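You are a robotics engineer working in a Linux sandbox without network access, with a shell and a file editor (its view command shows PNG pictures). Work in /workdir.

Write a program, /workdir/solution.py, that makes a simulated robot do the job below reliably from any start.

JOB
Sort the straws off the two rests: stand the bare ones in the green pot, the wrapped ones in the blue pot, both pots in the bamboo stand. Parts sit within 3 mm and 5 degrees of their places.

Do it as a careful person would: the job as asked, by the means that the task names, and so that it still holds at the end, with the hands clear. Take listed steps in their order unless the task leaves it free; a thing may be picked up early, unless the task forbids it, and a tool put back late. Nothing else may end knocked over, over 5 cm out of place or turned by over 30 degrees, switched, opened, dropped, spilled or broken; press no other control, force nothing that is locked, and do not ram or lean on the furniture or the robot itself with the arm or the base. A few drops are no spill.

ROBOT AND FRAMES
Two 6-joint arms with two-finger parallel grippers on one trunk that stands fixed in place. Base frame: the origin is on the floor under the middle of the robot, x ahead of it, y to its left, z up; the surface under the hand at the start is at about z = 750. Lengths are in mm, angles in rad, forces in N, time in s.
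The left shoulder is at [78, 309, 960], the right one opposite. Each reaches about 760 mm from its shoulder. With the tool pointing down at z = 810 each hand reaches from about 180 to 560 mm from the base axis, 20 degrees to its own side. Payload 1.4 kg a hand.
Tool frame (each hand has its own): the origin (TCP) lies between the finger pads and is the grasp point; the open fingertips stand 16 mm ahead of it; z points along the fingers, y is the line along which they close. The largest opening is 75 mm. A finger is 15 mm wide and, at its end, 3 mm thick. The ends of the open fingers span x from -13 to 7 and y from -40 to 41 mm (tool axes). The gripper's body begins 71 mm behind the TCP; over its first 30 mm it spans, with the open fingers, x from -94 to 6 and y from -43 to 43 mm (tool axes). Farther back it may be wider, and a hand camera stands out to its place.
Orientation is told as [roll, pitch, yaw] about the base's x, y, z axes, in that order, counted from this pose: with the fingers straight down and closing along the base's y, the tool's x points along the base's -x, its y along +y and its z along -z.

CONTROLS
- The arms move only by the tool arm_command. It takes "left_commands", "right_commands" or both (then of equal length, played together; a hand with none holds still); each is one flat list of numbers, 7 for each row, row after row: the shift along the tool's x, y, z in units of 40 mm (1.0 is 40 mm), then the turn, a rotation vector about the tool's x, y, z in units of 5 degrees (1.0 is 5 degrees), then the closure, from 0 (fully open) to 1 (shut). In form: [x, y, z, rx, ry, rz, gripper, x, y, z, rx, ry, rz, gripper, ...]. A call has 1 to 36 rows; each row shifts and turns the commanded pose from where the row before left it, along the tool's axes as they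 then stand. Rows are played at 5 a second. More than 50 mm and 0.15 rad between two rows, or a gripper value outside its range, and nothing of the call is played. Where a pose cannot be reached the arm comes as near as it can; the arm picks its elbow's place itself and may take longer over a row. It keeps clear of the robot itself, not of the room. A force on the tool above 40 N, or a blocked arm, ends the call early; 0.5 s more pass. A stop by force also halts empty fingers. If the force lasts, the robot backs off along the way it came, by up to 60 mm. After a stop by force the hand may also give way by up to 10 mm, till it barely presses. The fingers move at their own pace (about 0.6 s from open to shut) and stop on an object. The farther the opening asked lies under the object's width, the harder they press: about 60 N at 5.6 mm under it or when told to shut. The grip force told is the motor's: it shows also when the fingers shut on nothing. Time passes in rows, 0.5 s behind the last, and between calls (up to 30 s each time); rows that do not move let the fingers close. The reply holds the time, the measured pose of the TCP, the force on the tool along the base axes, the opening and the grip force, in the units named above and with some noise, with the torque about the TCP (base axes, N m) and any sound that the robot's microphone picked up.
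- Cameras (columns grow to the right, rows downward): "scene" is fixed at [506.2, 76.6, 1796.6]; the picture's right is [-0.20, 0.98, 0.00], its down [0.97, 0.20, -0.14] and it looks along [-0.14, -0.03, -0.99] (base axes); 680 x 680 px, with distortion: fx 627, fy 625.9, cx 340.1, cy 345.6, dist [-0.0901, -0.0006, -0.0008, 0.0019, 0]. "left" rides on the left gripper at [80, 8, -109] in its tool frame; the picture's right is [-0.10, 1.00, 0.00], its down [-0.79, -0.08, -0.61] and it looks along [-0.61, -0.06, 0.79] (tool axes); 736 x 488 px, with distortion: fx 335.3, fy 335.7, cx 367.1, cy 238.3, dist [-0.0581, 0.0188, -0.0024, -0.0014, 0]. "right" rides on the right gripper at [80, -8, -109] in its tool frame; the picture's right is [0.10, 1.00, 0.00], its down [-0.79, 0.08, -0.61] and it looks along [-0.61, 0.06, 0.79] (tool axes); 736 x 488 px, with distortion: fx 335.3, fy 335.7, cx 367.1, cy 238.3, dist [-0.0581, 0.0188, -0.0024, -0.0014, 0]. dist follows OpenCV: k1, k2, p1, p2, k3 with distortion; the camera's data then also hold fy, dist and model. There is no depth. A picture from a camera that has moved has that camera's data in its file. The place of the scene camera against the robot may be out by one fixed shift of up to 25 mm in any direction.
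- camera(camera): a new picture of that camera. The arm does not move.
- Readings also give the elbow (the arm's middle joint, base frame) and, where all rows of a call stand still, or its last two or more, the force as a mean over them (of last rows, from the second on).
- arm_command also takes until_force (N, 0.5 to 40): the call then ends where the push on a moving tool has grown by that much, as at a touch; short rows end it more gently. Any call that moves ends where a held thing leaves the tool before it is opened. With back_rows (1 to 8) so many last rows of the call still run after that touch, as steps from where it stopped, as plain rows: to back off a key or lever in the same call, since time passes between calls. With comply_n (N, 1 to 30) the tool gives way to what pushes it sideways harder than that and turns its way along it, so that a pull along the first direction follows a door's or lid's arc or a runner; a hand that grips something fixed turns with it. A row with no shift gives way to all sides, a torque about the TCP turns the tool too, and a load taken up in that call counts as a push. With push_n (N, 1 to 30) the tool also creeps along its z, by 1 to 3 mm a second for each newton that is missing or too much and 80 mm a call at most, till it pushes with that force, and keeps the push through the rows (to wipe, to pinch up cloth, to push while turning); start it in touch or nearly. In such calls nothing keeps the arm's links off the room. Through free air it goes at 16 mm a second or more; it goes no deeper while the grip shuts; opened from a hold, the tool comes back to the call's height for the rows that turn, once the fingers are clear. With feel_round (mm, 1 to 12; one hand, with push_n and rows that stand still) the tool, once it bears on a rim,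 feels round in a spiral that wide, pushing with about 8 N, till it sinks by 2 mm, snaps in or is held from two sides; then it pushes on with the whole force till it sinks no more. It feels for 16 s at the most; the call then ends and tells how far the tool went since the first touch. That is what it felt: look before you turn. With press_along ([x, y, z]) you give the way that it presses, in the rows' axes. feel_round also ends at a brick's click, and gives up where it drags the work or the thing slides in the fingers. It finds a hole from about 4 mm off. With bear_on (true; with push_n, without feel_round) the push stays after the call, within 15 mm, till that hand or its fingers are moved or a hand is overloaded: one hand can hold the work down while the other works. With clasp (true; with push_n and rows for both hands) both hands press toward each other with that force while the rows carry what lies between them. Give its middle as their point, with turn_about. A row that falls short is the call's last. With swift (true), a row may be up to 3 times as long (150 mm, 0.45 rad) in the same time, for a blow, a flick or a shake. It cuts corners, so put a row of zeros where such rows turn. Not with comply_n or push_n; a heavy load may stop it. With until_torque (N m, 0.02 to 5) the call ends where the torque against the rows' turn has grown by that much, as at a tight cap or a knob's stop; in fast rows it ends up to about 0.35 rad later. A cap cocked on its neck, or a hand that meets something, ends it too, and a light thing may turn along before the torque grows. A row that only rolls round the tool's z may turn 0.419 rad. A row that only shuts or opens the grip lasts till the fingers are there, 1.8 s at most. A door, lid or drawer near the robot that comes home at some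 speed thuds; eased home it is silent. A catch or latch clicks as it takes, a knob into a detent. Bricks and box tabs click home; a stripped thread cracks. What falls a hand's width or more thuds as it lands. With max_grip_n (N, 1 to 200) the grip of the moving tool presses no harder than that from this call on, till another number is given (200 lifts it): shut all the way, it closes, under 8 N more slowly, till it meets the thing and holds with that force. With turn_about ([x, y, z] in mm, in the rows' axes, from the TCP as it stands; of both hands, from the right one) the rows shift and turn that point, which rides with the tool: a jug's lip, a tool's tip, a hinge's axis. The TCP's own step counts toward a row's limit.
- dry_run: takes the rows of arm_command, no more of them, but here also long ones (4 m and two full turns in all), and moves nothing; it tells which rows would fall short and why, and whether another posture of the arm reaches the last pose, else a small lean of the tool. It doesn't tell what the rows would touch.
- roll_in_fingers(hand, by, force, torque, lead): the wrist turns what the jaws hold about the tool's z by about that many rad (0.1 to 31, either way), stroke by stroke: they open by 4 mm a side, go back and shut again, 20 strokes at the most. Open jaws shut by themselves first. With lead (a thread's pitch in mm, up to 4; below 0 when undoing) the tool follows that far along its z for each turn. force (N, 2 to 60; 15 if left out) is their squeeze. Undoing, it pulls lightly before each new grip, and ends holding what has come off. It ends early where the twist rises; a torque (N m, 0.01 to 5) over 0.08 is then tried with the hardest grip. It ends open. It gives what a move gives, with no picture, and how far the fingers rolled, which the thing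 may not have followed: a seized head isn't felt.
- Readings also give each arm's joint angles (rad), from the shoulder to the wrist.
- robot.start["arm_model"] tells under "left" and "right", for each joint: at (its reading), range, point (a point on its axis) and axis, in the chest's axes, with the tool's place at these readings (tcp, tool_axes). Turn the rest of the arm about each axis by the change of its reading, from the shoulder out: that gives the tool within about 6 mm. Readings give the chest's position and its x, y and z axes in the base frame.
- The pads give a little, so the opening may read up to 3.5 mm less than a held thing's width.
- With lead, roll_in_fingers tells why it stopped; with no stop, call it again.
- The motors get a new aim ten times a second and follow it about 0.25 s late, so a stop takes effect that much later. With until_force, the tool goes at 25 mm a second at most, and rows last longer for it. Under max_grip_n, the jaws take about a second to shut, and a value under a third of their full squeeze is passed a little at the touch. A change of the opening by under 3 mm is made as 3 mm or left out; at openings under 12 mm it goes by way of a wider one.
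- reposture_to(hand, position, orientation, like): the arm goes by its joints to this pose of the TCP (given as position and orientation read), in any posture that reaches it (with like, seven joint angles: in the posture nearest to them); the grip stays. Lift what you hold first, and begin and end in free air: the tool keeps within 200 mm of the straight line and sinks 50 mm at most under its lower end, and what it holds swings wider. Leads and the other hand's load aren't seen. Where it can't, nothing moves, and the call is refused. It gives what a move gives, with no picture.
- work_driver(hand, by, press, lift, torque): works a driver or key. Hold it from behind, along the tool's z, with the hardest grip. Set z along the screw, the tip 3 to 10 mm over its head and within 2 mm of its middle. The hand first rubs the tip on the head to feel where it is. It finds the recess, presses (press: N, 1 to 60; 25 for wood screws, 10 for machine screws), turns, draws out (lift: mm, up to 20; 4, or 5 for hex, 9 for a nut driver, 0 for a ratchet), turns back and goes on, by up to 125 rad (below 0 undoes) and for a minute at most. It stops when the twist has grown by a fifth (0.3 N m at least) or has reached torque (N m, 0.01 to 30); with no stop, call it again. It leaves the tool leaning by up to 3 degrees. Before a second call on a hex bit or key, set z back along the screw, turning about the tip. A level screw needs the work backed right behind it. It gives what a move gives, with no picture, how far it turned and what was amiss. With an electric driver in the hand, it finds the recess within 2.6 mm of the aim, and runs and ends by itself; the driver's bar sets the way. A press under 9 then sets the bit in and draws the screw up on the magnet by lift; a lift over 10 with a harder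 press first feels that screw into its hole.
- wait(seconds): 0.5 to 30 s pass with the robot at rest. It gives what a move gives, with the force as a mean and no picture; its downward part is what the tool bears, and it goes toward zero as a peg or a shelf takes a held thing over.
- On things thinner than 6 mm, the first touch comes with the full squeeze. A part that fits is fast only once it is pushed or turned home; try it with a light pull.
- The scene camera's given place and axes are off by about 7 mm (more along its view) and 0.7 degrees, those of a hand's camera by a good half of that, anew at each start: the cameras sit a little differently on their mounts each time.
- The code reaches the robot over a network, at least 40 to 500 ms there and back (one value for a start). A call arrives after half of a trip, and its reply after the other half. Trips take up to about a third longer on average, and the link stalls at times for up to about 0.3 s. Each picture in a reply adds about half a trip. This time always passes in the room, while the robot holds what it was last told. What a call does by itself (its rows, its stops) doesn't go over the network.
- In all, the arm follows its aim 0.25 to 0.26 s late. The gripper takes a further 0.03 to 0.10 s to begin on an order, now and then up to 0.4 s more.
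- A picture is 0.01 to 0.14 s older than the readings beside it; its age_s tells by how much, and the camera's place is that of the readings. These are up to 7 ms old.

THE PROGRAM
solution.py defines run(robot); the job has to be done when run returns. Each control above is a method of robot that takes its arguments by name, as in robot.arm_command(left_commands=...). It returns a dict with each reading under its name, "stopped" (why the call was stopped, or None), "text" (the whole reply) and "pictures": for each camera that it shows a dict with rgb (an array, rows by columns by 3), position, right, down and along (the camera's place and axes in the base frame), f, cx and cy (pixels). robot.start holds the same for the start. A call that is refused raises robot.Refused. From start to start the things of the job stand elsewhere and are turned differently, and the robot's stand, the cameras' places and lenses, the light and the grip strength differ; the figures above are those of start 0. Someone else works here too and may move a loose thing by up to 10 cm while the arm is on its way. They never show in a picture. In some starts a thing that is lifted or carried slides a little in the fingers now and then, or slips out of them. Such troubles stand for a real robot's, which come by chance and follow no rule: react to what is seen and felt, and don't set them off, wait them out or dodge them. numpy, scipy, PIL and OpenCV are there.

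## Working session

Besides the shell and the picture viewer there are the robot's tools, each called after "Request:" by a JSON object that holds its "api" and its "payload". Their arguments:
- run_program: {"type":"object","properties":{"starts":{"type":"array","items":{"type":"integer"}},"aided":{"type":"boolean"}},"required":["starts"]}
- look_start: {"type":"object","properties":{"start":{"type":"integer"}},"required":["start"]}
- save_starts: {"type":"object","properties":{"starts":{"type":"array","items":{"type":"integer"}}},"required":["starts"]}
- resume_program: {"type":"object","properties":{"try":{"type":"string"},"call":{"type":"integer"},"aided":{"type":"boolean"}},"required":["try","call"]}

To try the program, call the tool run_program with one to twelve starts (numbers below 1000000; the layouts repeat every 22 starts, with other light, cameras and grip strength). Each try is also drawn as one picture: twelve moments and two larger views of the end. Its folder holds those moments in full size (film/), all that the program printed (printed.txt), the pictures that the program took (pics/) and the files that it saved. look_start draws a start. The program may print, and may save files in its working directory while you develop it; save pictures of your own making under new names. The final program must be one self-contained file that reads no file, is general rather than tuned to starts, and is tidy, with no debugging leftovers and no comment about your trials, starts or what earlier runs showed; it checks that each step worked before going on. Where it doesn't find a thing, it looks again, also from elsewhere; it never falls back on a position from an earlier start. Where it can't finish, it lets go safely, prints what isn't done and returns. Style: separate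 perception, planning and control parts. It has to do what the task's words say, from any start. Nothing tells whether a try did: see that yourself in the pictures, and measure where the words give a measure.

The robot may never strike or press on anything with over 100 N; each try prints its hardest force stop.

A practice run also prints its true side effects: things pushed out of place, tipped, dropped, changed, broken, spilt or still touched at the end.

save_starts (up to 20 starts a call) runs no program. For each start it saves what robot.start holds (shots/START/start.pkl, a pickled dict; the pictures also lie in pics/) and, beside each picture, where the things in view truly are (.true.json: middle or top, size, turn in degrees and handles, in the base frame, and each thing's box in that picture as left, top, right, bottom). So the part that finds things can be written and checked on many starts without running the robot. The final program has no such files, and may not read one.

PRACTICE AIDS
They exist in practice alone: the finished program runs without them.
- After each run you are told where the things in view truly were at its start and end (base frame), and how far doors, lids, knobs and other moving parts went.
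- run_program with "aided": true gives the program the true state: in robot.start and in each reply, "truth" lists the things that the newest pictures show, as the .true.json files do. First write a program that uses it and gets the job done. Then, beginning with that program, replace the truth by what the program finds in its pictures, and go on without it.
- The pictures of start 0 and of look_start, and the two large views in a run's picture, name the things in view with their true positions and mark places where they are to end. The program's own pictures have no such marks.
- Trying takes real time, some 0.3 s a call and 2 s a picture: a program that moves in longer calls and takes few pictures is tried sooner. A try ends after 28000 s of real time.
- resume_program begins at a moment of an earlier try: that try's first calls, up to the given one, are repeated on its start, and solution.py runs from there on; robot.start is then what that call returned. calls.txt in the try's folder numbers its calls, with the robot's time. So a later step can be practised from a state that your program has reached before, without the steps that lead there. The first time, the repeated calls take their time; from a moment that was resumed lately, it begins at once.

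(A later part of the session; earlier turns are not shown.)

```bash
cd /workdir/dev; cat src/5_control.py; sed -n 232,325p src/6_task.py
```

```text
# ============================================================================
# Control: moving the arms and working the grippers
# ============================================================================

LEAST_GRIP = 0.5  # empty fingers read less than this force


class Trouble(Exception):
    """A step did not work out."""


class Arm:
    """Turns true poses into rows of arm_command, and closes the loop on the readings."""

    def __init__(self, robot, world, name):
        self.robot, self.world, self.name = robot, world, name
        self.hand, self.camera = world.hands[name], world.cameras[name]
        self.command = read_pose(robot.start, name)
        self.opening = FULL_OPENING  # as commanded

    def play(self, poses, **options):
        """Send commanded poses, one to a row; raise Trouble if the robot stops early.

        The robot also takes a thing that gives in the grip to have left it; the move then goes on.
        """
        alarms = 0
        while poses:
            fault, sent, poses = self._send(poses[:36], options), poses[:36], poses[36:]
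            if "left the tool" in fault and alarms < 3 and self.presses():
                nearest = np.argmin([self._length(self.command, pose) for pose in sent])
                alarms, poses = alarms + 1, sent[nearest:] + poses
            elif fault:
                raise Trouble(f"the {self.name} arm stopped: {fault}")

    def _send(self, poses, options):
        """Make one call. Tell what stopped it, if anything."""
        rows = []
        for pose in poses:
            twist = to_twist(inverse(self.command) @ pose)
            rows += [*(twist[3:] / 40), *(twist[:3] / (5 * DEG)), 1 - self.opening / FULL_OPENING]
            self.command = pose
        try:
            reply = self.robot.arm_command(**{self.name + "_commands": [float(x) for x in rows]}, **options)
            fault = reply["stopped"] or ("it touched something" if "leant on" in reply["text"] else "")
        except self.robot.Refused as refusal:
            reply, fault = self.robot.wait(seconds=0.5), f"refused ({refusal})"
        self.world.note(reply)
        measured = read_pose(reply, self.name)
        lag = to_twist(inverse(measured) @ self.command)
        if fault or np.linalg.norm(lag[3:]) > 10 or np.linalg.norm(lag[:3]) > 3 * DEG:
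            self.command = measured
        return fault

    def pause(self):
        self.world.note(self.robot.wait(seconds=0.5))

    def _commanded(self, joints):
        return arm_frames(self.hand.side, joints)[3]

    @staticmethod
    def _length(first, second):
        """The length of a stretch; a turn counts as the shift that takes as long."""
        twist = to_twist(inverse(first) @ second)
        return max(np.linalg.norm(twist[3:]), 330 * np.linalg.norm(twist[:3]))

    def _shares(self, first, second, pace):
        """Shares of a stretch, easing in and out, with about the pace in mm to a row."""
        count = int(np.ceil(self._length(first, second) / pace)) + 1
        even = np.arange(1, count + 1) / count
        return (even + even * even * (3 - 2 * even)) / 2

    def travel(self, postures, pace=28.0):
        """Go through the postures, straight in joint space."""
        poses, start = [], ideal_joints(self.hand.side, self.command)
        start = self.hand.joints if start is None else start
        for goal in postures:
            shares = self._shares(self._commanded(start), self._commanded(goal), pace)
            while True:
                stretch = [self._commanded(start + share * (goal - start)) for share in shares]
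                steps = np.array([to_twist(inverse(a) @ b) for a, b in zip([self._commanded(start)] + stretch, stretch)])
                if np.linalg.norm(steps[:, 3:], axis=1).max() < 44 and np.linalg.norm(steps[:, :3], axis=1).max() < 0.135:
                    break
                shares = np.interp(np.linspace(0, len(shares), len(shares) + 4)[1:], np.arange(len(shares) + 1), np.r_[0, shares])
            poses += stretch + stretch[-1:]
            start = goal
        self.play(poses)

    def glide(self, *goals, pace=16.0, **options):
        """Move the tool in straight lines through true poses, keeping the present lead of the command."""
        lead = inverse(self._commanded(self.hand.joints)) @ self.command
        poses, start = [], self.command
        for goal in goals:
            joints = solve_joints(self.hand.side, goal, self.hand.state, margin=0.0)
            if joints is None:
                raise Trouble(f"the {self.name} arm cannot reach its goal")
            end = self._commanded(joints) @ lead
            poses += [between(start, end, share) for share in self._shares(start, end, pace)] + [end]
            start = end
        self.play(poses, **options)

    def miss(self, goal):
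        """How far the tool truly is from a pose: shift along the tool's axes and turn."""
        twist = to_twist(inverse(self.hand.pose) @ goal)
        return twist[3:], np.linalg.norm(twist[:3])

    def settle(self, goal, tolerance):
        """Correct the tool's pose until it is within the tolerance; never push on against something."""
        for attempt in range(4):
            offset, angle = self.miss(goal)
            if (abs(offset) < tolerance).all() and angle < 1.5 * DEG:
                break
            if attempt > 1 and np.linalg.norm(offset) > 8:
                raise Trouble(f"the {self.name} arm is held back")
            self.glide(goal)

    def open(self, opening):
        self.opening = opening
        self.play([self.command] * 3)

    def shut(self, opening, force):
        self.opening = opening
        self.play([self.command] * 5, max_grip_n=force)

    def cradle(self, opening):
        """Close on a soft thing to a set opening, as a set force would be passed at the touch and crush it.

        The fingers go to the nearest whole mm, and press on if held wider than asked; so a little more is asked.
        If they do not come to rest there, they let go and try a wider opening.
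        """
        for whole in np.round(opening) + np.array([0, 1, 1]):
            if self.opening < FULL_OPENING:
                self.open(FULL_OPENING)
            self.shut(whole + 0.45, 200)
            self.pause()
            if -0.25 < self.hand.opening - whole < 0.55:
                return

    def presses(self):
        """Whether the fingers press on something. A weak grip is given time to build up, and is read again."""
        for _ in range(2):
            if self.hand.grip < LEAST_GRIP:
                self.pause()
        return self.hand.grip >= LEAST_GRIP

    def holds(self, thing):
        """Whether the fingers press, and stand about as far apart as that thing is wide."""
        low, high = (5.0, 10.0) if isinstance(thing, Straw) else (55.0, 72.0)
        return self.presses() and low < self.hand.opening < high
            if shares.get(thing, 0) < thing.SURE:
                place, covered = thing.place.copy(), cover(world, scene, [thing])
                self.find(thing, scene)
                if self.baseline and not isinstance(thing, Pot) and np.linalg.norm(thing.place - place) > 4:
                    self.baseline.follow(scene, covered, cover(world, scene, [thing]))
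        self.strike_straws(scene)
        self.list_straws(scene, world.all(Rest))
        for arm in self.arms.values():
            if any(self.lost.values()):
                self.inspect_rest(arm)
                self.park(arm)
        if self.baseline:
            for wrapped in (True, False):  # in this order, as a wrapped straw's shadow is like a bare straw
                self.seek_strays(scene, wrapped)
            if not any(self.lost.values()):
                self.baseline.extend(scene, cover(world, scene, clutter(world)))

    def seek_strays(self, scene, wrapped):
        for score, straw in self.baseline.strays(self.world, scene, wrapped, 0.5 if self.lost[wrapped] else 0.0):
            if score < (STRAY_HINT if self.lost[wrapped] else STRAY_PLAIN):
                break
            bed(self.world, scene, straw)
            if self.confirm(straw):
                self.enter(straw)
            else:
                self.world.remove(straw)

    def confirm(self, straw):
        """Look at a stray straw from two sides, to learn how it lies and whether it is one at all."""
        world, arm, shares = self.world, self.arms[nearest_first(self.arms, straw.place)[0]], []
        for way in (1, -1):
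            view = self.visit(arm, straw.place, (10, 25, 40), (270, 330, 400), way * np.array([35, 20, 5]))
            if view is not None:
                world.observe(view)
                fit_lengthwise(world, view, straw, 45)
                bed(world, view, straw)
                shares.append(world.observe(view).get(straw, 0))
        self.park(arm)
        return bool(shares) and np.mean(shares) > FOUND and not runs_along(world, straw)


# ============================================================================
# The task
# ============================================================================

STRAW_WATCH = 125 * UP  # the other hand looks this far above a pot's foot, to see both the pot and the straw
SAME_TROUBLES, ALL_TROUBLES = 3, 25


class Job(Crew):
    """The steps of the job. Each checks its result, and can be begun anew after a trouble."""

    def __init__(self, robot):
        super().__init__(robot)
        self.busy = None  # the hand that last handled a straw
        self.troubles = collections.Counter()

    def pot_for(self, wrapped):
        return next(pot for pot in self.world.all(Pot) if pot.colour == (BLUE if wrapped else GREEN))

    def fill(self, wrapped):
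        """Stand all straws of one kind in their pot."""
        world, pot = self.world, self.pot_for(wrapped)
        for arm in self.arms.values():
            if isinstance(world.held(arm.hand), Straw):
                self.deliver(arm, world.held(arm.hand))
        self.arrange()
        for _ in range(40):
            straws = [straw for straw in world.all(Straw) if straw.wrapped == wrapped]
            if not straws:
                self.take_stock()
                if not any(straw.wrapped == wrapped for straw in world.all(Straw)):
                    return
                continue
            move = choose_straw(world, straws, pot, self.busy)
            if move is not None:
                self.sort(move, pot)
                continue
            pots = sorted(world.all(Pot), key=lambda other: 150 if other is pot else straws[0].distance(other.place[None])[0])
            move = plan_making_way(world, pots, lambda: plan_straw(world, straws[0], pot, list(self.arms), 10))
            if move is None:
                raise Trouble(f"a {straws[0].name} is out of reach")
            self.move_pot(move)

    def arrange(self):
        """Bring pots that have straws to take within easy reach of both arms."""
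        world = self.world
        pots = sorted((self.pot_for(wrapped) for wrapped in (False, True)), key=lambda pot: -pot.place[0])
        for _ in range(4):
            far = [pot for pot in pots if max(stretch(hand, pot.place) for hand in self.arms) > EASY_STRETCH
                   and any(self.pot_for(straw.wrapped) is pot for straw in world.all(Straw))]
            move = far and (plan_staging(world, far) or plan_making_way(
                world, [pot for pot in pots if pot not in far], lambda: plan_staging(world, far), far))
            if not move:
```

Request:
{"api": "run_program", "payload": {"starts": [6006,6007,6008,6009,6010,6011,6012,6013,6014,6015,6016]}}

```text
start 6006: the program ran to its end; ended at 804 s after 371 calls; force stops 0; side effects: none; picture: runs/069_start6006/film.png
truly, at the start (base frame, mm): green paper pot middle [578.0, -66.0, 824.0], turned 13.0 degrees; bare straw middle [428.0, 243.0, 771.0], turned -88.0 degrees; bare straw middle [418.0, 336.0, 771.0], turned -88.0 degrees; bare straw middle [465.0, -221.0, 771.0], turned -101.0 degrees; bare straw middle [447.0, -312.0, 771.0], turned -101.0 degrees; bare straw middle [420.0, 181.0, 772.0], turned -88.0 degrees; bare straw middle [469.0, -253.0, 771.0], turned -101.0 degrees; bare straw middle [413.0, 273.0, 771.0], turned -88.0 degrees; blue paper pot middle [633.0, 70.0, 824.0], turned -74.0 degrees; sleeved straw middle [425.0, 305.0, 772.0], turned -88.0 degrees; sleeved straw middle [456.0, -346.0, 772.0], turned -101.0 degrees; sleeved straw middle [422.0, 212.0, 772.0], turned -88.0 degrees; sleeved straw middle [486.0, -194.0, 772.0], turned -101.0 degrees; sleeved straw middle [463.0, -284.0, 772.0], turned -101.0 degrees; straw rest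 middle [463.0, -268.0, 761.0], turned -101.0 degrees; straw rest middle [421.0, 258.0, 761.0], turned -88.0 degrees
truly, at the end (base frame, mm): green paper pot middle [445.0, -42.0, 832.0], turned 5.0 degrees; bare straw middle [460.0, -50.0, 857.0], turned -134.0 degrees; bare straw middle [469.0, -45.0, 860.0], turned -134.0 degrees; bare straw middle [452.0, -34.0, 858.0], turned -69.0 degrees; bare straw middle [453.0, -21.0, 859.0], turned -64.0 degrees; bare straw middle [453.0, -59.0, 858.0], turned -131.0 degrees; bare straw middle [455.0, -28.0, 857.0], turned -62.0 degrees; bare straw middle [437.0, -62.0, 858.0], turned -132.0 degrees; blue paper pot middle [445.0, 82.0, 832.0], turned -80.0 degrees; sleeved straw middle [451.0, 62.0, 866.0], turned -115.0 degrees; sleeved straw middle [469.0, 91.0, 870.0], turned -79.0 degrees; sleeved straw middle [456.0, 67.0, 865.0], turned -121.0 degrees; sleeved straw middle [468.0, 82.0, 868.0], turned -92.0 degrees; sleeved straw middle [467.0, 75.0, 867.0], turned -73.0 degrees; straw rest middle [421.0, 258.0, 761.0], turned -88.0 degrees
Done.

start 6007: the program ran to its end; ended at 896 s after 419 calls; force stops 0; side effects: none; picture: runs/069_start6007/film.png
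truly, at the start (base frame, mm): green paper pot middle [686.0, -57.0, 824.0], turned 60.0 degrees; bare straw middle [424.0, 193.0, 771.0], turned -89.0 degrees; bare straw middle [416.0, 286.0, 771.0], turned -89.0 degrees; bare straw middle [471.0, -308.0, 771.0], turned -75.0 degrees; bare straw middle [495.0, -397.0, 771.0], turned -75.0 degrees; bare straw middle [415.0, 131.0, 772.0], turned -89.0 degrees; bare straw middle [488.0, -335.0, 771.0], turned -75.0 degrees; bare straw middle [409.0, 224.0, 771.0], turned -89.0 degrees; blue paper pot middle [633.0, 74.0, 824.0], turned 47.0 degrees; sleeved straw middle [422.0, 255.0, 772.0], turned -89.0 degrees; sleeved straw middle [517.0, -423.0, 772.0], turned -75.0 degrees; sleeved straw middle [417.0, 162.0, 772.0], turned -89.0 degrees; sleeved straw middle [477.0, -274.0, 772.0], turned -75.0 degrees; sleeved straw middle [497.0, -365.0, 772.0], turned -75.0 degrees; straw rest middle [417.0, 208.0, 761.0], turned -89.0 degrees; straw rest middle [490.0, -351.0, 761.0], turned -75.0 degrees
truly, at the end (base frame, mm): green paper pot middle [446.0, -93.0, 832.0], turned 67.0 degrees; bare straw middle [435.0, -71.0, 860.0], turned -117.0 degrees; bare straw middle [440.0, -115.0, 859.0], turned -120.0 degrees; bare straw middle [459.0, -77.0, 859.0], turned -62.0 degrees; bare straw middle [458.0, -85.0, 856.0], turned -63.0 degrees; bare straw middle [471.0, -95.0, 861.0], turned -111.0 degrees; bare straw middle [462.0, -90.0, 856.0], turned -56.0 degrees; bare straw middle [451.0, -69.0, 860.0], turned -98.0 degrees; blue paper pot middle [445.0, 32.0, 832.0], turned 26.0 degrees; sleeved straw middle [457.0, 11.0, 870.0], turned -134.0 degrees; sleeved straw middle [426.0, 21.0, 866.0], turned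 -86.0 degrees; sleeved straw middle [461.0, 20.0, 867.0], turned -129.0 degrees; sleeved straw middle [417.0, 28.0, 871.0], turned -80.0 degrees; sleeved straw middle [472.0, 39.0, 871.0], turned -82.0 degrees; straw rest middle [490.0, -351.0, 761.0], turned -75.0 degrees
Done.

start 6008: the program ran to its end; ended at 747 s after 380 calls; force stops 0; side effects: none; picture: runs/069_start6008/film.png
truly, at the start (base frame, mm): green paper pot middle [569.0, -91.0, 824.0], turned 127.0 degrees; bare straw middle [412.0, 224.0, 771.0], turned -89.0 degrees; bare straw middle [405.0, 317.0, 771.0], turned -89.0 degrees; bare straw middle [485.0, -295.0, 771.0], turned -109.0 degrees; bare straw middle [454.0, -382.0, 771.0], turned -109.0 degrees; bare straw middle [402.0, 162.0, 771.0], turned -89.0 degrees; bare straw middle [484.0, -327.0, 771.0], turned -109.0 degrees; bare straw middle [398.0, 255.0, 771.0], turned -89.0 degrees; blue paper pot middle [627.0, 36.0, 824.0], turned -156.0 degrees; sleeved straw middle [411.0, 286.0, 772.0], turned -89.0 degrees; sleeved straw middle [458.0, -416.0, 772.0], turned -109.0 degrees; sleeved straw middle [405.0, 193.0, 772.0], turned -89.0 degrees; sleeved straw middle [509.0, -270.0, 772.0], turned -109.0 degrees; sleeved straw middle [474.0, -356.0, 772.0], turned -109.0 degrees; bamboo stand middle [395.0, -30.0, 765.0], turned -90.0 degrees; straw rest middle [406.0, 239.0, 761.0], turned -89.0 degrees
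truly, at the end (base frame, mm): green paper pot middle [395.0, -93.0, 832.0], turned 144.0 degrees; bare straw middle [410.0, -102.0, 857.0], turned -112.0 degrees; bare straw middle [418.0, -100.0, 860.0], turned -109.0 degrees; bare straw middle [406.0, -113.0, 860.0], turned -53.0 degrees; bare straw middle [403.0, -73.0, 859.0], turned -51.0 degrees; bare straw middle [402.0, -119.0, 862.0], turned -107.0 degrees; bare straw middle [405.0, -80.0, 857.0], turned -43.0 degrees; bare straw middle [392.0, -115.0, 858.0], turned -109.0 degrees; blue paper pot middle [396.0, 32.0, 832.0], turned 166.0 degrees; sleeved straw middle [393.0, 11.0, 867.0], turned -151.0 degrees; sleeved straw middle [417.0, 19.0, 869.0], turned -108.0 degrees; sleeved straw middle [415.0, 34.0, 870.0], turned -139.0 degrees; sleeved straw middle [414.0, 26.0, 866.0], turned -103.0 degrees; sleeved straw middle [417.0, 42.0, 867.0], turned -116.0 degrees; straw rest middle [476.0, -341.0, 761.0], turned -109.0 degrees; straw rest middle [406.0, 240.0, 761.0], turned -89.0 degrees
Done.

start 6009: the program ran to its end; ended at 870 s after 395 calls; force stops 0; side effects: none; picture: runs/069_start6009/film.png
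truly, at the start (base frame, mm): green paper pot middle [563.0, -171.0, 824.0], turned -171.0 degrees; bare straw middle [481.0, 180.0, 771.0], turned -87.0 degrees; bare straw middle [469.0, 272.0, 771.0], turned -87.0 degrees; bare straw middle [424.0, -328.0, 771.0], turned -89.0 degrees; bare straw middle [426.0, -421.0, 771.0], turned -89.0 degrees; bare straw middle [474.0, 117.0, 771.0], turned -87.0 degrees; bare straw middle [434.0, -358.0, 771.0], turned -89.0 degrees; bare straw middle [465.0, 210.0, 771.0], turned -87.0 degrees; blue paper pot middle [695.0, -21.0, 824.0], turned 58.0 degrees; sleeved straw middle [476.0, 242.0, 772.0], turned -87.0 degrees; sleeved straw middle [441.0, -451.0, 772.0], turned -89.0 degrees; sleeved straw middle [475.0, 148.0, 772.0], turned -87.0 degrees; sleeved straw middle [438.0, -296.0, 772.0], turned -89.0 degrees; sleeved straw middle [435.0, -389.0, 772.0], turned -89.0 degrees; straw rest middle [473.0, 195.0, 761.0], turned -87.0 degrees; straw rest middle [432.0, -374.0, 761.0], turned -89.0 degrees
truly, at the end (base frame, mm): green paper pot middle [444.0, -142.0, 832.0], turned -155.0 degrees; bare straw middle [436.0, -157.0, 856.0], turned -117.0 degrees; bare straw middle [460.0, -154.0, 857.0], turned -109.0 degrees; bare straw middle [468.0, -140.0, 860.0], turned -61.0 degrees; bare straw middle [459.0, -134.0, 856.0], turned -51.0 degrees; bare straw middle [445.0, -153.0, 860.0], turned -126.0 degrees; bare straw middle [442.0, -119.0, 859.0], turned -65.0 degrees; bare straw middle [447.0, -160.0, 858.0], turned -116.0 degrees; blue paper pot middle [444.0, -18.0, 832.0], turned 55.0 degrees; sleeved straw middle [439.0, -45.0, 871.0], turned -121.0 degrees; sleeved straw middle [462.0, -16.0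, 865.0], turned -91.0 degrees; sleeved straw middle [430.0, -33.0, 866.0], turned -122.0 degrees; sleeved straw middle [466.0, -27.0, 869.0], turned -76.0 degrees; sleeved straw middle [461.0, -9.0, 866.0], turned -95.0 degrees; straw rest middle [432.0, -374.0, 761.0], turned -89.0 degrees
Done.

start 6010: the program ran to its end; ended at 756 s after 394 calls; force stops 0; side effects: none; picture: runs/069_start6010/film.png
truly, at the start (base frame, mm): green paper pot middle [590.0, -145.0, 824.0], turned 82.0 degrees; bare straw middle [429.0, 179.0, 771.0], turned -91.0 degrees; bare straw middle [424.0, 272.0, 771.0], turned -91.0 degrees; bare straw middle [424.0, -356.0, 771.0], turned -90.0 degrees; bare straw middle [423.0, -449.0, 771.0], turned -90.0 degrees; bare straw middle [416.0, 118.0, 771.0], turned -91.0 degrees; bare straw middle [433.0, -387.0, 771.0], turned -90.0 degrees; bare straw middle [415.0, 211.0, 771.0], turned -91.0 degrees; blue paper pot middle [579.0, -26.0, 824.0], turned -92.0 degrees; sleeved straw middle [429.0, 241.0, 772.0], turned -91.0 degrees; sleeved straw middle [438.0, -480.0, 772.0], turned -90.0 degrees; sleeved straw middle [420.0, 148.0, 772.0], turned -91.0 degrees; sleeved straw middle [439.0, -325.0, 772.0], turned -90.0 degrees; sleeved straw middle [434.0, -418.0, 772.0], turned -90.0 degrees; straw rest middle [423.0, 195.0, 761.0], turned -91.0 degrees; straw rest middle [431.0, -403.0, 761.0], turned -90.0 degrees
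truly, at the end (base frame, mm): green paper pot middle [394.0, -141.0, 832.0], turned 106.0 degrees; bare straw middle [380.0, -153.0, 858.0], turned -101.0 degrees; bare straw middle [379.0, -122.0, 861.0], turned -106.0 degrees; bare straw middle [405.0, -122.0, 859.0], turned -45.0 degrees; bare straw middle [403.0, -130.0, 857.0], turned -62.0 degrees; bare straw middle [395.0, -116.0, 861.0], turned -110.0 degrees; bare straw middle [409.0, -133.0, 857.0], turned -46.0 degrees; bare straw middle [378.0, -135.0, 857.0], turned -113.0 degrees; blue paper pot middle [394.0, -16.0, 832.0], turned -87.0 degrees; sleeved straw middle [415.0, -24.0, 867.0], turned -115.0 degrees; sleeved straw middle [414.0, -2.0, 870.0], turned -68.0 degrees; sleeved straw middle [413.0, -17.0, 868.0], turned -123.0 degrees; sleeved straw middle [418.0, -10.0, 869.0], turned -57.0 degrees; sleeved straw middle [405.0, 0.0, 866.0], turned -63.0 degrees; straw rest middle [431.0, -403.0, 761.0], turned -90.0 degrees
Done.

start 6011: the program ran to its end; ended at 939 s after 403 calls; force stops 0; side effects: none; picture: runs/069_start6011/film.png
truly, at the start (base frame, mm): green paper pot middle [648.0, -75.0, 824.0], turned 127.0 degrees; bare straw middle [545.0, 234.0, 771.0], turned -93.0 degrees; bare straw middle [544.0, 327.0, 771.0], turned -93.0 degrees; bare straw middle [495.0, -295.0, 771.0], turned -96.0 degrees; bare straw middle [485.0, -388.0, 771.0], turned -96.0 degrees; bare straw middle [531.0, 172.0, 771.0], turned -93.0 degrees; bare straw middle [501.0, -327.0, 771.0], turned -96.0 degrees; bare straw middle [532.0, 265.0, 771.0], turned -93.0 degrees; blue paper pot middle [712.0, 56.0, 824.0], turned -99.0 degrees; sleeved straw middle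 [547.0, 296.0, 772.0], turned -93.0 degrees; sleeved straw middle [497.0, -420.0, 772.0], turned -96.0 degrees; sleeved straw middle [536.0, 203.0, 772.0], turned -93.0 degrees; sleeved straw middle [513.0, -266.0, 772.0], turned -96.0 degrees; sleeved straw middle [499.0, -358.0, 772.0], turned -96.0 degrees; straw rest middle [497.0, -342.0, 761.0], turned -96.0 degrees; bamboo stand middle [495.0, -30.0, 765.0], turned -90.0 degrees
truly, at the end (base frame, mm): green paper pot middle [495.0, -93.0, 832.0], turned 98.0 degrees; bare straw middle [514.0, -93.0, 858.0], turned -149.0 degrees; bare straw middle [506.0, -98.0, 858.0], turned -163.0 degrees; bare straw middle [508.0, -112.0, 858.0], turned -88.0 degrees; bare straw middle [508.0, -105.0, 857.0], turned -107.0 degrees; bare straw middle [504.0, -91.0, 859.0], turned -161.0 degrees; bare straw middle [519.0, -87.0, 861.0], turned -96.0 degrees; bare straw middle [511.0, -87.0, 858.0], turned -166.0 degrees; blue paper pot middle [496.0, 33.0, 832.0], turned -111.0 degrees; sleeved straw middle [478.0, 56.0, 871.0], turned -121.0 degrees; sleeved straw middle [479.0, 12.0, 871.0], turned -92.0 degrees; sleeved straw middle [520.0, 19.0, 871.0], turned -94.0 degrees; sleeved straw middle [473.0, 24.0, 869.0], turned -91.0 degrees; sleeved straw middle [466.0, 29.0, 872.0], turned -91.0 degrees; straw rest middle [497.0, -342.0, 761.0], turned -96.0 degrees
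Done.

start 6012: the program ran to its end; ended at 969 s after 479 calls; force stops 0; side effects: none; picture: runs/069_start6012/film.png
truly, at the start (base frame, mm): green paper pot middle [631.0, -262.0, 824.0], turned 39.0 degrees; bare straw middle [483.0, 135.0, 771.0], turned -92.0 degrees; bare straw middle [480.0, 228.0, 771.0], turned -92.0 degrees; bare straw middle [487.0, -415.0, 771.0], turned -71.0 degrees; bare straw middle [517.0, -503.0, 771.0], turned -71.0 degrees; bare straw middle [470.0, 73.0, 771.0], turned -92.0 degrees; bare straw middle [507.0, -441.0, 771.0], turned -71.0 degrees; bare straw middle [470.0, 167.0, 771.0], turned -92.0 degrees; blue paper pot middle [734.0, -100.0, 824.0], turned 34.0 degrees; sleeved straw middle [484.0, 197.0, 772.0], turned -92.0 degrees; sleeved straw middle [541.0, -527.0, 772.0], turned -71.0 degrees; sleeved straw middle [474.0, 104.0, 772.0], turned -92.0 degrees; sleeved straw middle [491.0, -380.0, 772.0], turned -71.0 degrees; sleeved straw middle [517.0, -470.0, 772.0], turned -71.0 degrees; straw rest middle [477.0, 151.0, 761.0], turned -92.0 degrees; straw rest middle [509.0, -456.0, 761.0], turned -71.0 degrees
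truly, at the end (base frame, mm): green paper pot middle [493.0, -192.0, 832.0], turned 35.0 degrees; bare straw middle [486.0, -210.0, 857.0], turned -134.0 degrees; bare straw middle [476.0, -182.0, 858.0], turned -138.0 degrees; bare straw middle [506.0, -206.0, 858.0], turned -84.0 degrees; bare straw middle [508.0, -184.0, 857.0], turned -100.0 degrees; bare straw middle [511.0, -201.0, 858.0], turned -126.0 degrees; bare straw middle [507.0, -192.0, 856.0], turned -90.0 degrees; bare straw middle [477.0, -203.0, 857.0], turned -141.0 degrees; blue paper pot middle [495.0, -67.0, 832.0], turned 27.0 degrees; sleeved straw middle [486.0, -80.0, 867.0], turned -151.0 degrees; sleeved straw middle [469.0, -77.0, 870.0], turned -108.0 degrees; sleeved straw middle [479.0, -79.0, 866.0], turned -125.0 degrees; sleeved straw middle [499.0, -92.0, 869.0], turned -99.0 degrees; sleeved straw middle [487.0, -88.0, 868.0], turned -90.0 degrees; straw rest middle [509.0, -457.0, 761.0], turned -71.0 degrees
Done.

start 6013: the program ran to its end; ended at 846 s after 428 calls; force stops 0; side effects: none; picture: runs/069_start6013/film.png
truly, at the start (base frame, mm): green paper pot middle [541.0, -33.0, 824.0], turned 179.0 degrees; bare straw middle [423.0, 230.0, 771.0], turned -92.0 degrees; bare straw middle [419.0, 323.0, 771.0], turned -92.0 degrees; bare straw middle [461.0, -229.0, 771.0], turned -87.0 degrees; bare straw middle [466.0, -322.0, 771.0], turned -87.0 degrees; bare straw middle [411.0, 168.0, 771.0], turned -92.0 degrees; bare straw middle [472.0, -259.0, 771.0], turned -87.0 degrees; bare straw middle [410.0, 261.0, 771.0], turned -92.0 degrees; blue paper pot middle [553.0, 81.0, 824.0], turned 164.0 degrees; sleeved straw middle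 [424.0, 292.0, 772.0], turned -92.0 degrees; sleeved straw middle [482.0, -352.0, 772.0], turned -87.0 degrees; sleeved straw middle [415.0, 199.0, 772.0], turned -92.0 degrees; sleeved straw middle [474.0, -197.0, 772.0], turned -87.0 degrees; sleeved straw middle [474.0, -290.0, 772.0], turned -87.0 degrees; bamboo stand middle [395.0, -30.0, 765.0], turned -90.0 degrees; straw rest middle [417.0, 245.0, 761.0], turned -92.0 degrees
truly, at the end (base frame, mm): green paper pot middle [396.0, -91.0, 832.0], turned 172.0 degrees; bare straw middle [411.0, -104.0, 859.0], turned -139.0 degrees; bare straw middle [415.0, -98.0, 858.0], turned -132.0 degrees; bare straw middle [407.0, -89.0, 858.0], turned -54.0 degrees; bare straw middle [413.0, -82.0, 858.0], turned -75.0 degrees; bare straw middle [405.0, -81.0, 858.0], turned -126.0 degrees; bare straw middle [404.0, -73.0, 858.0], turned -52.0 degrees; bare straw middle [407.0, -111.0, 860.0], turned -134.0 degrees; blue paper pot middle [395.0, 33.0, 832.0], turned 128.0 degrees; sleeved straw middle [406.0, 8.0, 871.0], turned -157.0 degrees; sleeved straw middle [408.0, 17.0, 866.0], turned -118.0 degrees; sleeved straw middle [402.0, 22.0, 867.0], turned -155.0 degrees; sleeved straw middle [414.0, 24.0, 868.0], turned -122.0 degrees; sleeved straw middle [420.0, 30.0, 869.0], turned -114.0 degrees; straw rest middle [417.0, 244.0, 761.0], turned -91.0 degrees; straw rest middle [470.0, -275.0, 761.0], turned -87.0 degrees
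Done.

start 6014: the program ran to its end; ended at 819 s after 384 calls; force stops 0; side effects: none; picture: runs/069_start6014/film.png
truly, at the start (base frame, mm): green paper pot middle [665.0, -51.0, 824.0], turned 24.0 degrees; bare straw middle [494.0, 283.0, 771.0], turned -85.0 degrees; bare straw middle [480.0, 375.0, 771.0], turned -85.0 degrees; bare straw middle [480.0, -223.0, 771.0], turned -97.0 degrees; bare straw middle [469.0, -315.0, 771.0], turned -97.0 degrees; bare straw middle [489.0, 220.0, 771.0], turned -85.0 degrees; bare straw middle [486.0, -255.0, 771.0], turned -97.0 degrees; bare straw middle [478.0, 312.0, 771.0], turned -85.0 degrees; blue paper pot middle [625.0, 118.0, 824.0], turned -59.0 degrees; sleeved straw middle [488.0, 344.0, 772.0], turned -85.0 degrees; sleeved straw middle [480.0, -348.0, 772.0], turned -97.0 degrees; sleeved straw middle [489.0, 251.0, 772.0], turned -85.0 degrees; sleeved straw middle [499.0, -194.0, 772.0], turned -97.0 degrees; sleeved straw middle [483.0, -286.0, 772.0], turned -97.0 degrees; bamboo stand middle [445.0, 20.0, 765.0], turned -90.0 degrees; straw rest middle [487.0, 297.0, 761.0], turned -85.0 degrees
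truly, at the end (base frame, mm): green paper pot middle [445.0, -43.0, 832.0], turned 58.0 degrees; bare straw middle [455.0, -28.0, 861.0], turned -88.0 degrees; bare straw middle [457.0, -62.0, 859.0], turned -81.0 degrees; bare straw middle [448.0, -26.0, 857.0], turned -43.0 degrees; bare straw middle [448.0, -16.0, 861.0], turned -48.0 degrees; bare straw middle [460.0, -51.0, 858.0], turned -87.0 degrees; bare straw middle [462.0, -29.0, 859.0], turned -7.0 degrees; bare straw middle [464.0, -37.0, 858.0], turned -70.0 degrees; blue paper pot middle [446.0, 82.0, 832.0], turned -79.0 degrees; sleeved straw middle [474.0, 80.0, 871.0], turned -126.0 degrees; sleeved straw middle [463.0, 69.0, 868.0], turned -77.0 degrees; sleeved straw middle [451.0, 64.0, 865.0], turned -124.0 degrees; sleeved straw middle [455.0, 72.0, 872.0], turned -84.0 degrees; sleeved straw middle [465.0, 78.0, 866.0], turned -70.0 degrees; straw rest middle [482.0, -270.0, 761.0], turned -97.0 degrees
Done.

start 6015: the program ran to its end; ended at 696 s after 355 calls; force stops 0; side effects: none; picture: runs/069_start6015/film.png
truly, at the start (base frame, mm): green paper pot middle [623.0, -72.0, 824.0], turned 38.0 degrees; bare straw middle [471.0, 280.0, 771.0], turned -89.0 degrees; bare straw middle [462.0, 373.0, 771.0], turned -89.0 degrees; bare straw middle [488.0, -294.0, 771.0], turned -119.0 degrees; bare straw middle [443.0, -375.0, 771.0], turned -119.0 degrees; bare straw middle [462.0, 218.0, 771.0], turned -89.0 degrees; bare straw middle [482.0, -326.0, 771.0], turned -119.0 degrees; bare straw middle [456.0, 311.0, 771.0], turned -89.0 degrees; blue paper pot middle [683.0, 71.0, 824.0], turned 164.0 degrees; sleeved straw middle [468.0, 342.0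, 772.0], turned -89.0 degrees; sleeved straw middle [441.0, -410.0, 772.0], turned -119.0 degrees; sleeved straw middle [464.0, 249.0, 772.0], turned -89.0 degrees; sleeved straw middle [516.0, -274.0, 772.0], turned -119.0 degrees; sleeved straw middle [467.0, -353.0, 772.0], turned -119.0 degrees; straw rest middle [464.0, 296.0, 761.0], turned -89.0 degrees; straw rest middle [472.0, -338.0, 761.0], turned -119.0 degrees
truly, at the end (base frame, mm): green paper pot middle [445.0, -92.0, 832.0], turned 36.0 degrees; bare straw middle [432.0, -111.0, 859.0], turned -148.0 degrees; bare straw middle [439.0, -112.0, 858.0], turned -144.0 degrees; bare straw middle [457.0, -83.0, 856.0], turned -55.0 degrees; bare straw middle [466.0, -84.0, 859.0], turned -67.0 degrees; bare straw middle [445.0, -107.0, 856.0], turned -129.0 degrees; bare straw middle [441.0, -69.0, 859.0], turned -80.0 degrees; bare straw middle [448.0, -116.0, 859.0], turned -120.0 degrees; blue paper pot middle [445.0, 32.0, 832.0], turned 124.0 degrees; sleeved straw middle [455.0, 10.0, 868.0], turned -152.0 degrees; sleeved straw middle [419.0, 47.0, 872.0], turned -115.0 degrees; sleeved straw middle [426.0, 53.0, 871.0], turned -148.0 degrees; sleeved straw middle [424.0, 40.0, 871.0], turned -110.0 degrees; sleeved straw middle [417.0, 37.0, 871.0], turned -114.0 degrees; straw rest middle [472.0, -338.0, 761.0], turned -119.0 degrees; straw rest middle [464.0, 296.0, 761.0], turned -89.0 degrees
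Done.

start 6016: the program ran to its end; ended at 1240 s after 539 calls; force stops 0; side effects: none; picture: runs/069_start6016/film.png
truly, at the start (base frame, mm): green paper pot middle [630.0, -97.0, 824.0], turned -33.0 degrees; bare straw middle [541.0, 179.0, 771.0], turned -90.0 degrees; bare straw middle [535.0, 272.0, 771.0], turned -90.0 degrees; bare straw middle [557.0, -276.0, 771.0], turned -94.0 degrees; bare straw middle [551.0, -369.0, 771.0], turned -94.0 degrees; bare straw middle [531.0, 117.0, 771.0], turned -90.0 degrees; bare straw middle [565.0, -308.0, 771.0], turned -94.0 degrees; bare straw middle [527.0, 210.0, 771.0], turned -90.0 degrees; blue paper pot middle [726.0, 36.0, 824.0], turned -158.0 degrees; sleeved straw middle [541.0, 241.0, 772.0], turned -90.0 degrees; sleeved straw middle [564.0, -401.0, 772.0], turned -94.0 degrees; sleeved straw middle [534.0, 148.0, 772.0], turned -90.0 degrees; sleeved straw middle [574.0, -246.0, 772.0], turned -94.0 degrees; sleeved straw middle [564.0, -339.0, 772.0], turned -94.0 degrees; straw rest middle [562.0, -323.0, 761.0], turned -94.0 degrees; bamboo stand middle [495.0, -80.0, 765.0], turned -90.0 degrees
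truly, at the end (base frame, mm): green paper pot middle [496.0, -142.0, 832.0], turned -33.0 degrees; bare straw middle [501.0, -158.0, 857.0], turned -103.0 degrees; bare straw middle [488.0, -165.0, 860.0], turned -126.0 degrees; bare straw middle [493.0, -152.0, 860.0], turned -67.0 degrees; bare straw middle [492.0, -159.0, 860.0], turned -48.0 degrees; bare straw middle [514.0, -141.0, 857.0], turned -126.0 degrees; bare straw middle [508.0, -130.0, 857.0], turned -7.0 degrees; bare straw middle [507.0, -163.0, 860.0], turned -142.0 degrees; blue paper pot middle [496.0, -16.0, 832.0], turned -167.0 degrees; sleeved straw middle [492.0, -42.0, 870.0], turned -114.0 degrees; sleeved straw middle [480.0, -31.0, 868.0], turned -80.0 degrees; sleeved straw middle [487.0, -34.0, 866.0], turned -107.0 degrees; sleeved straw middle [477.0, -23.0, 866.0], turned -96.0 degrees; sleeved straw middle [468.0, -21.0, 871.0], turned -52.0 degrees
Done.
```

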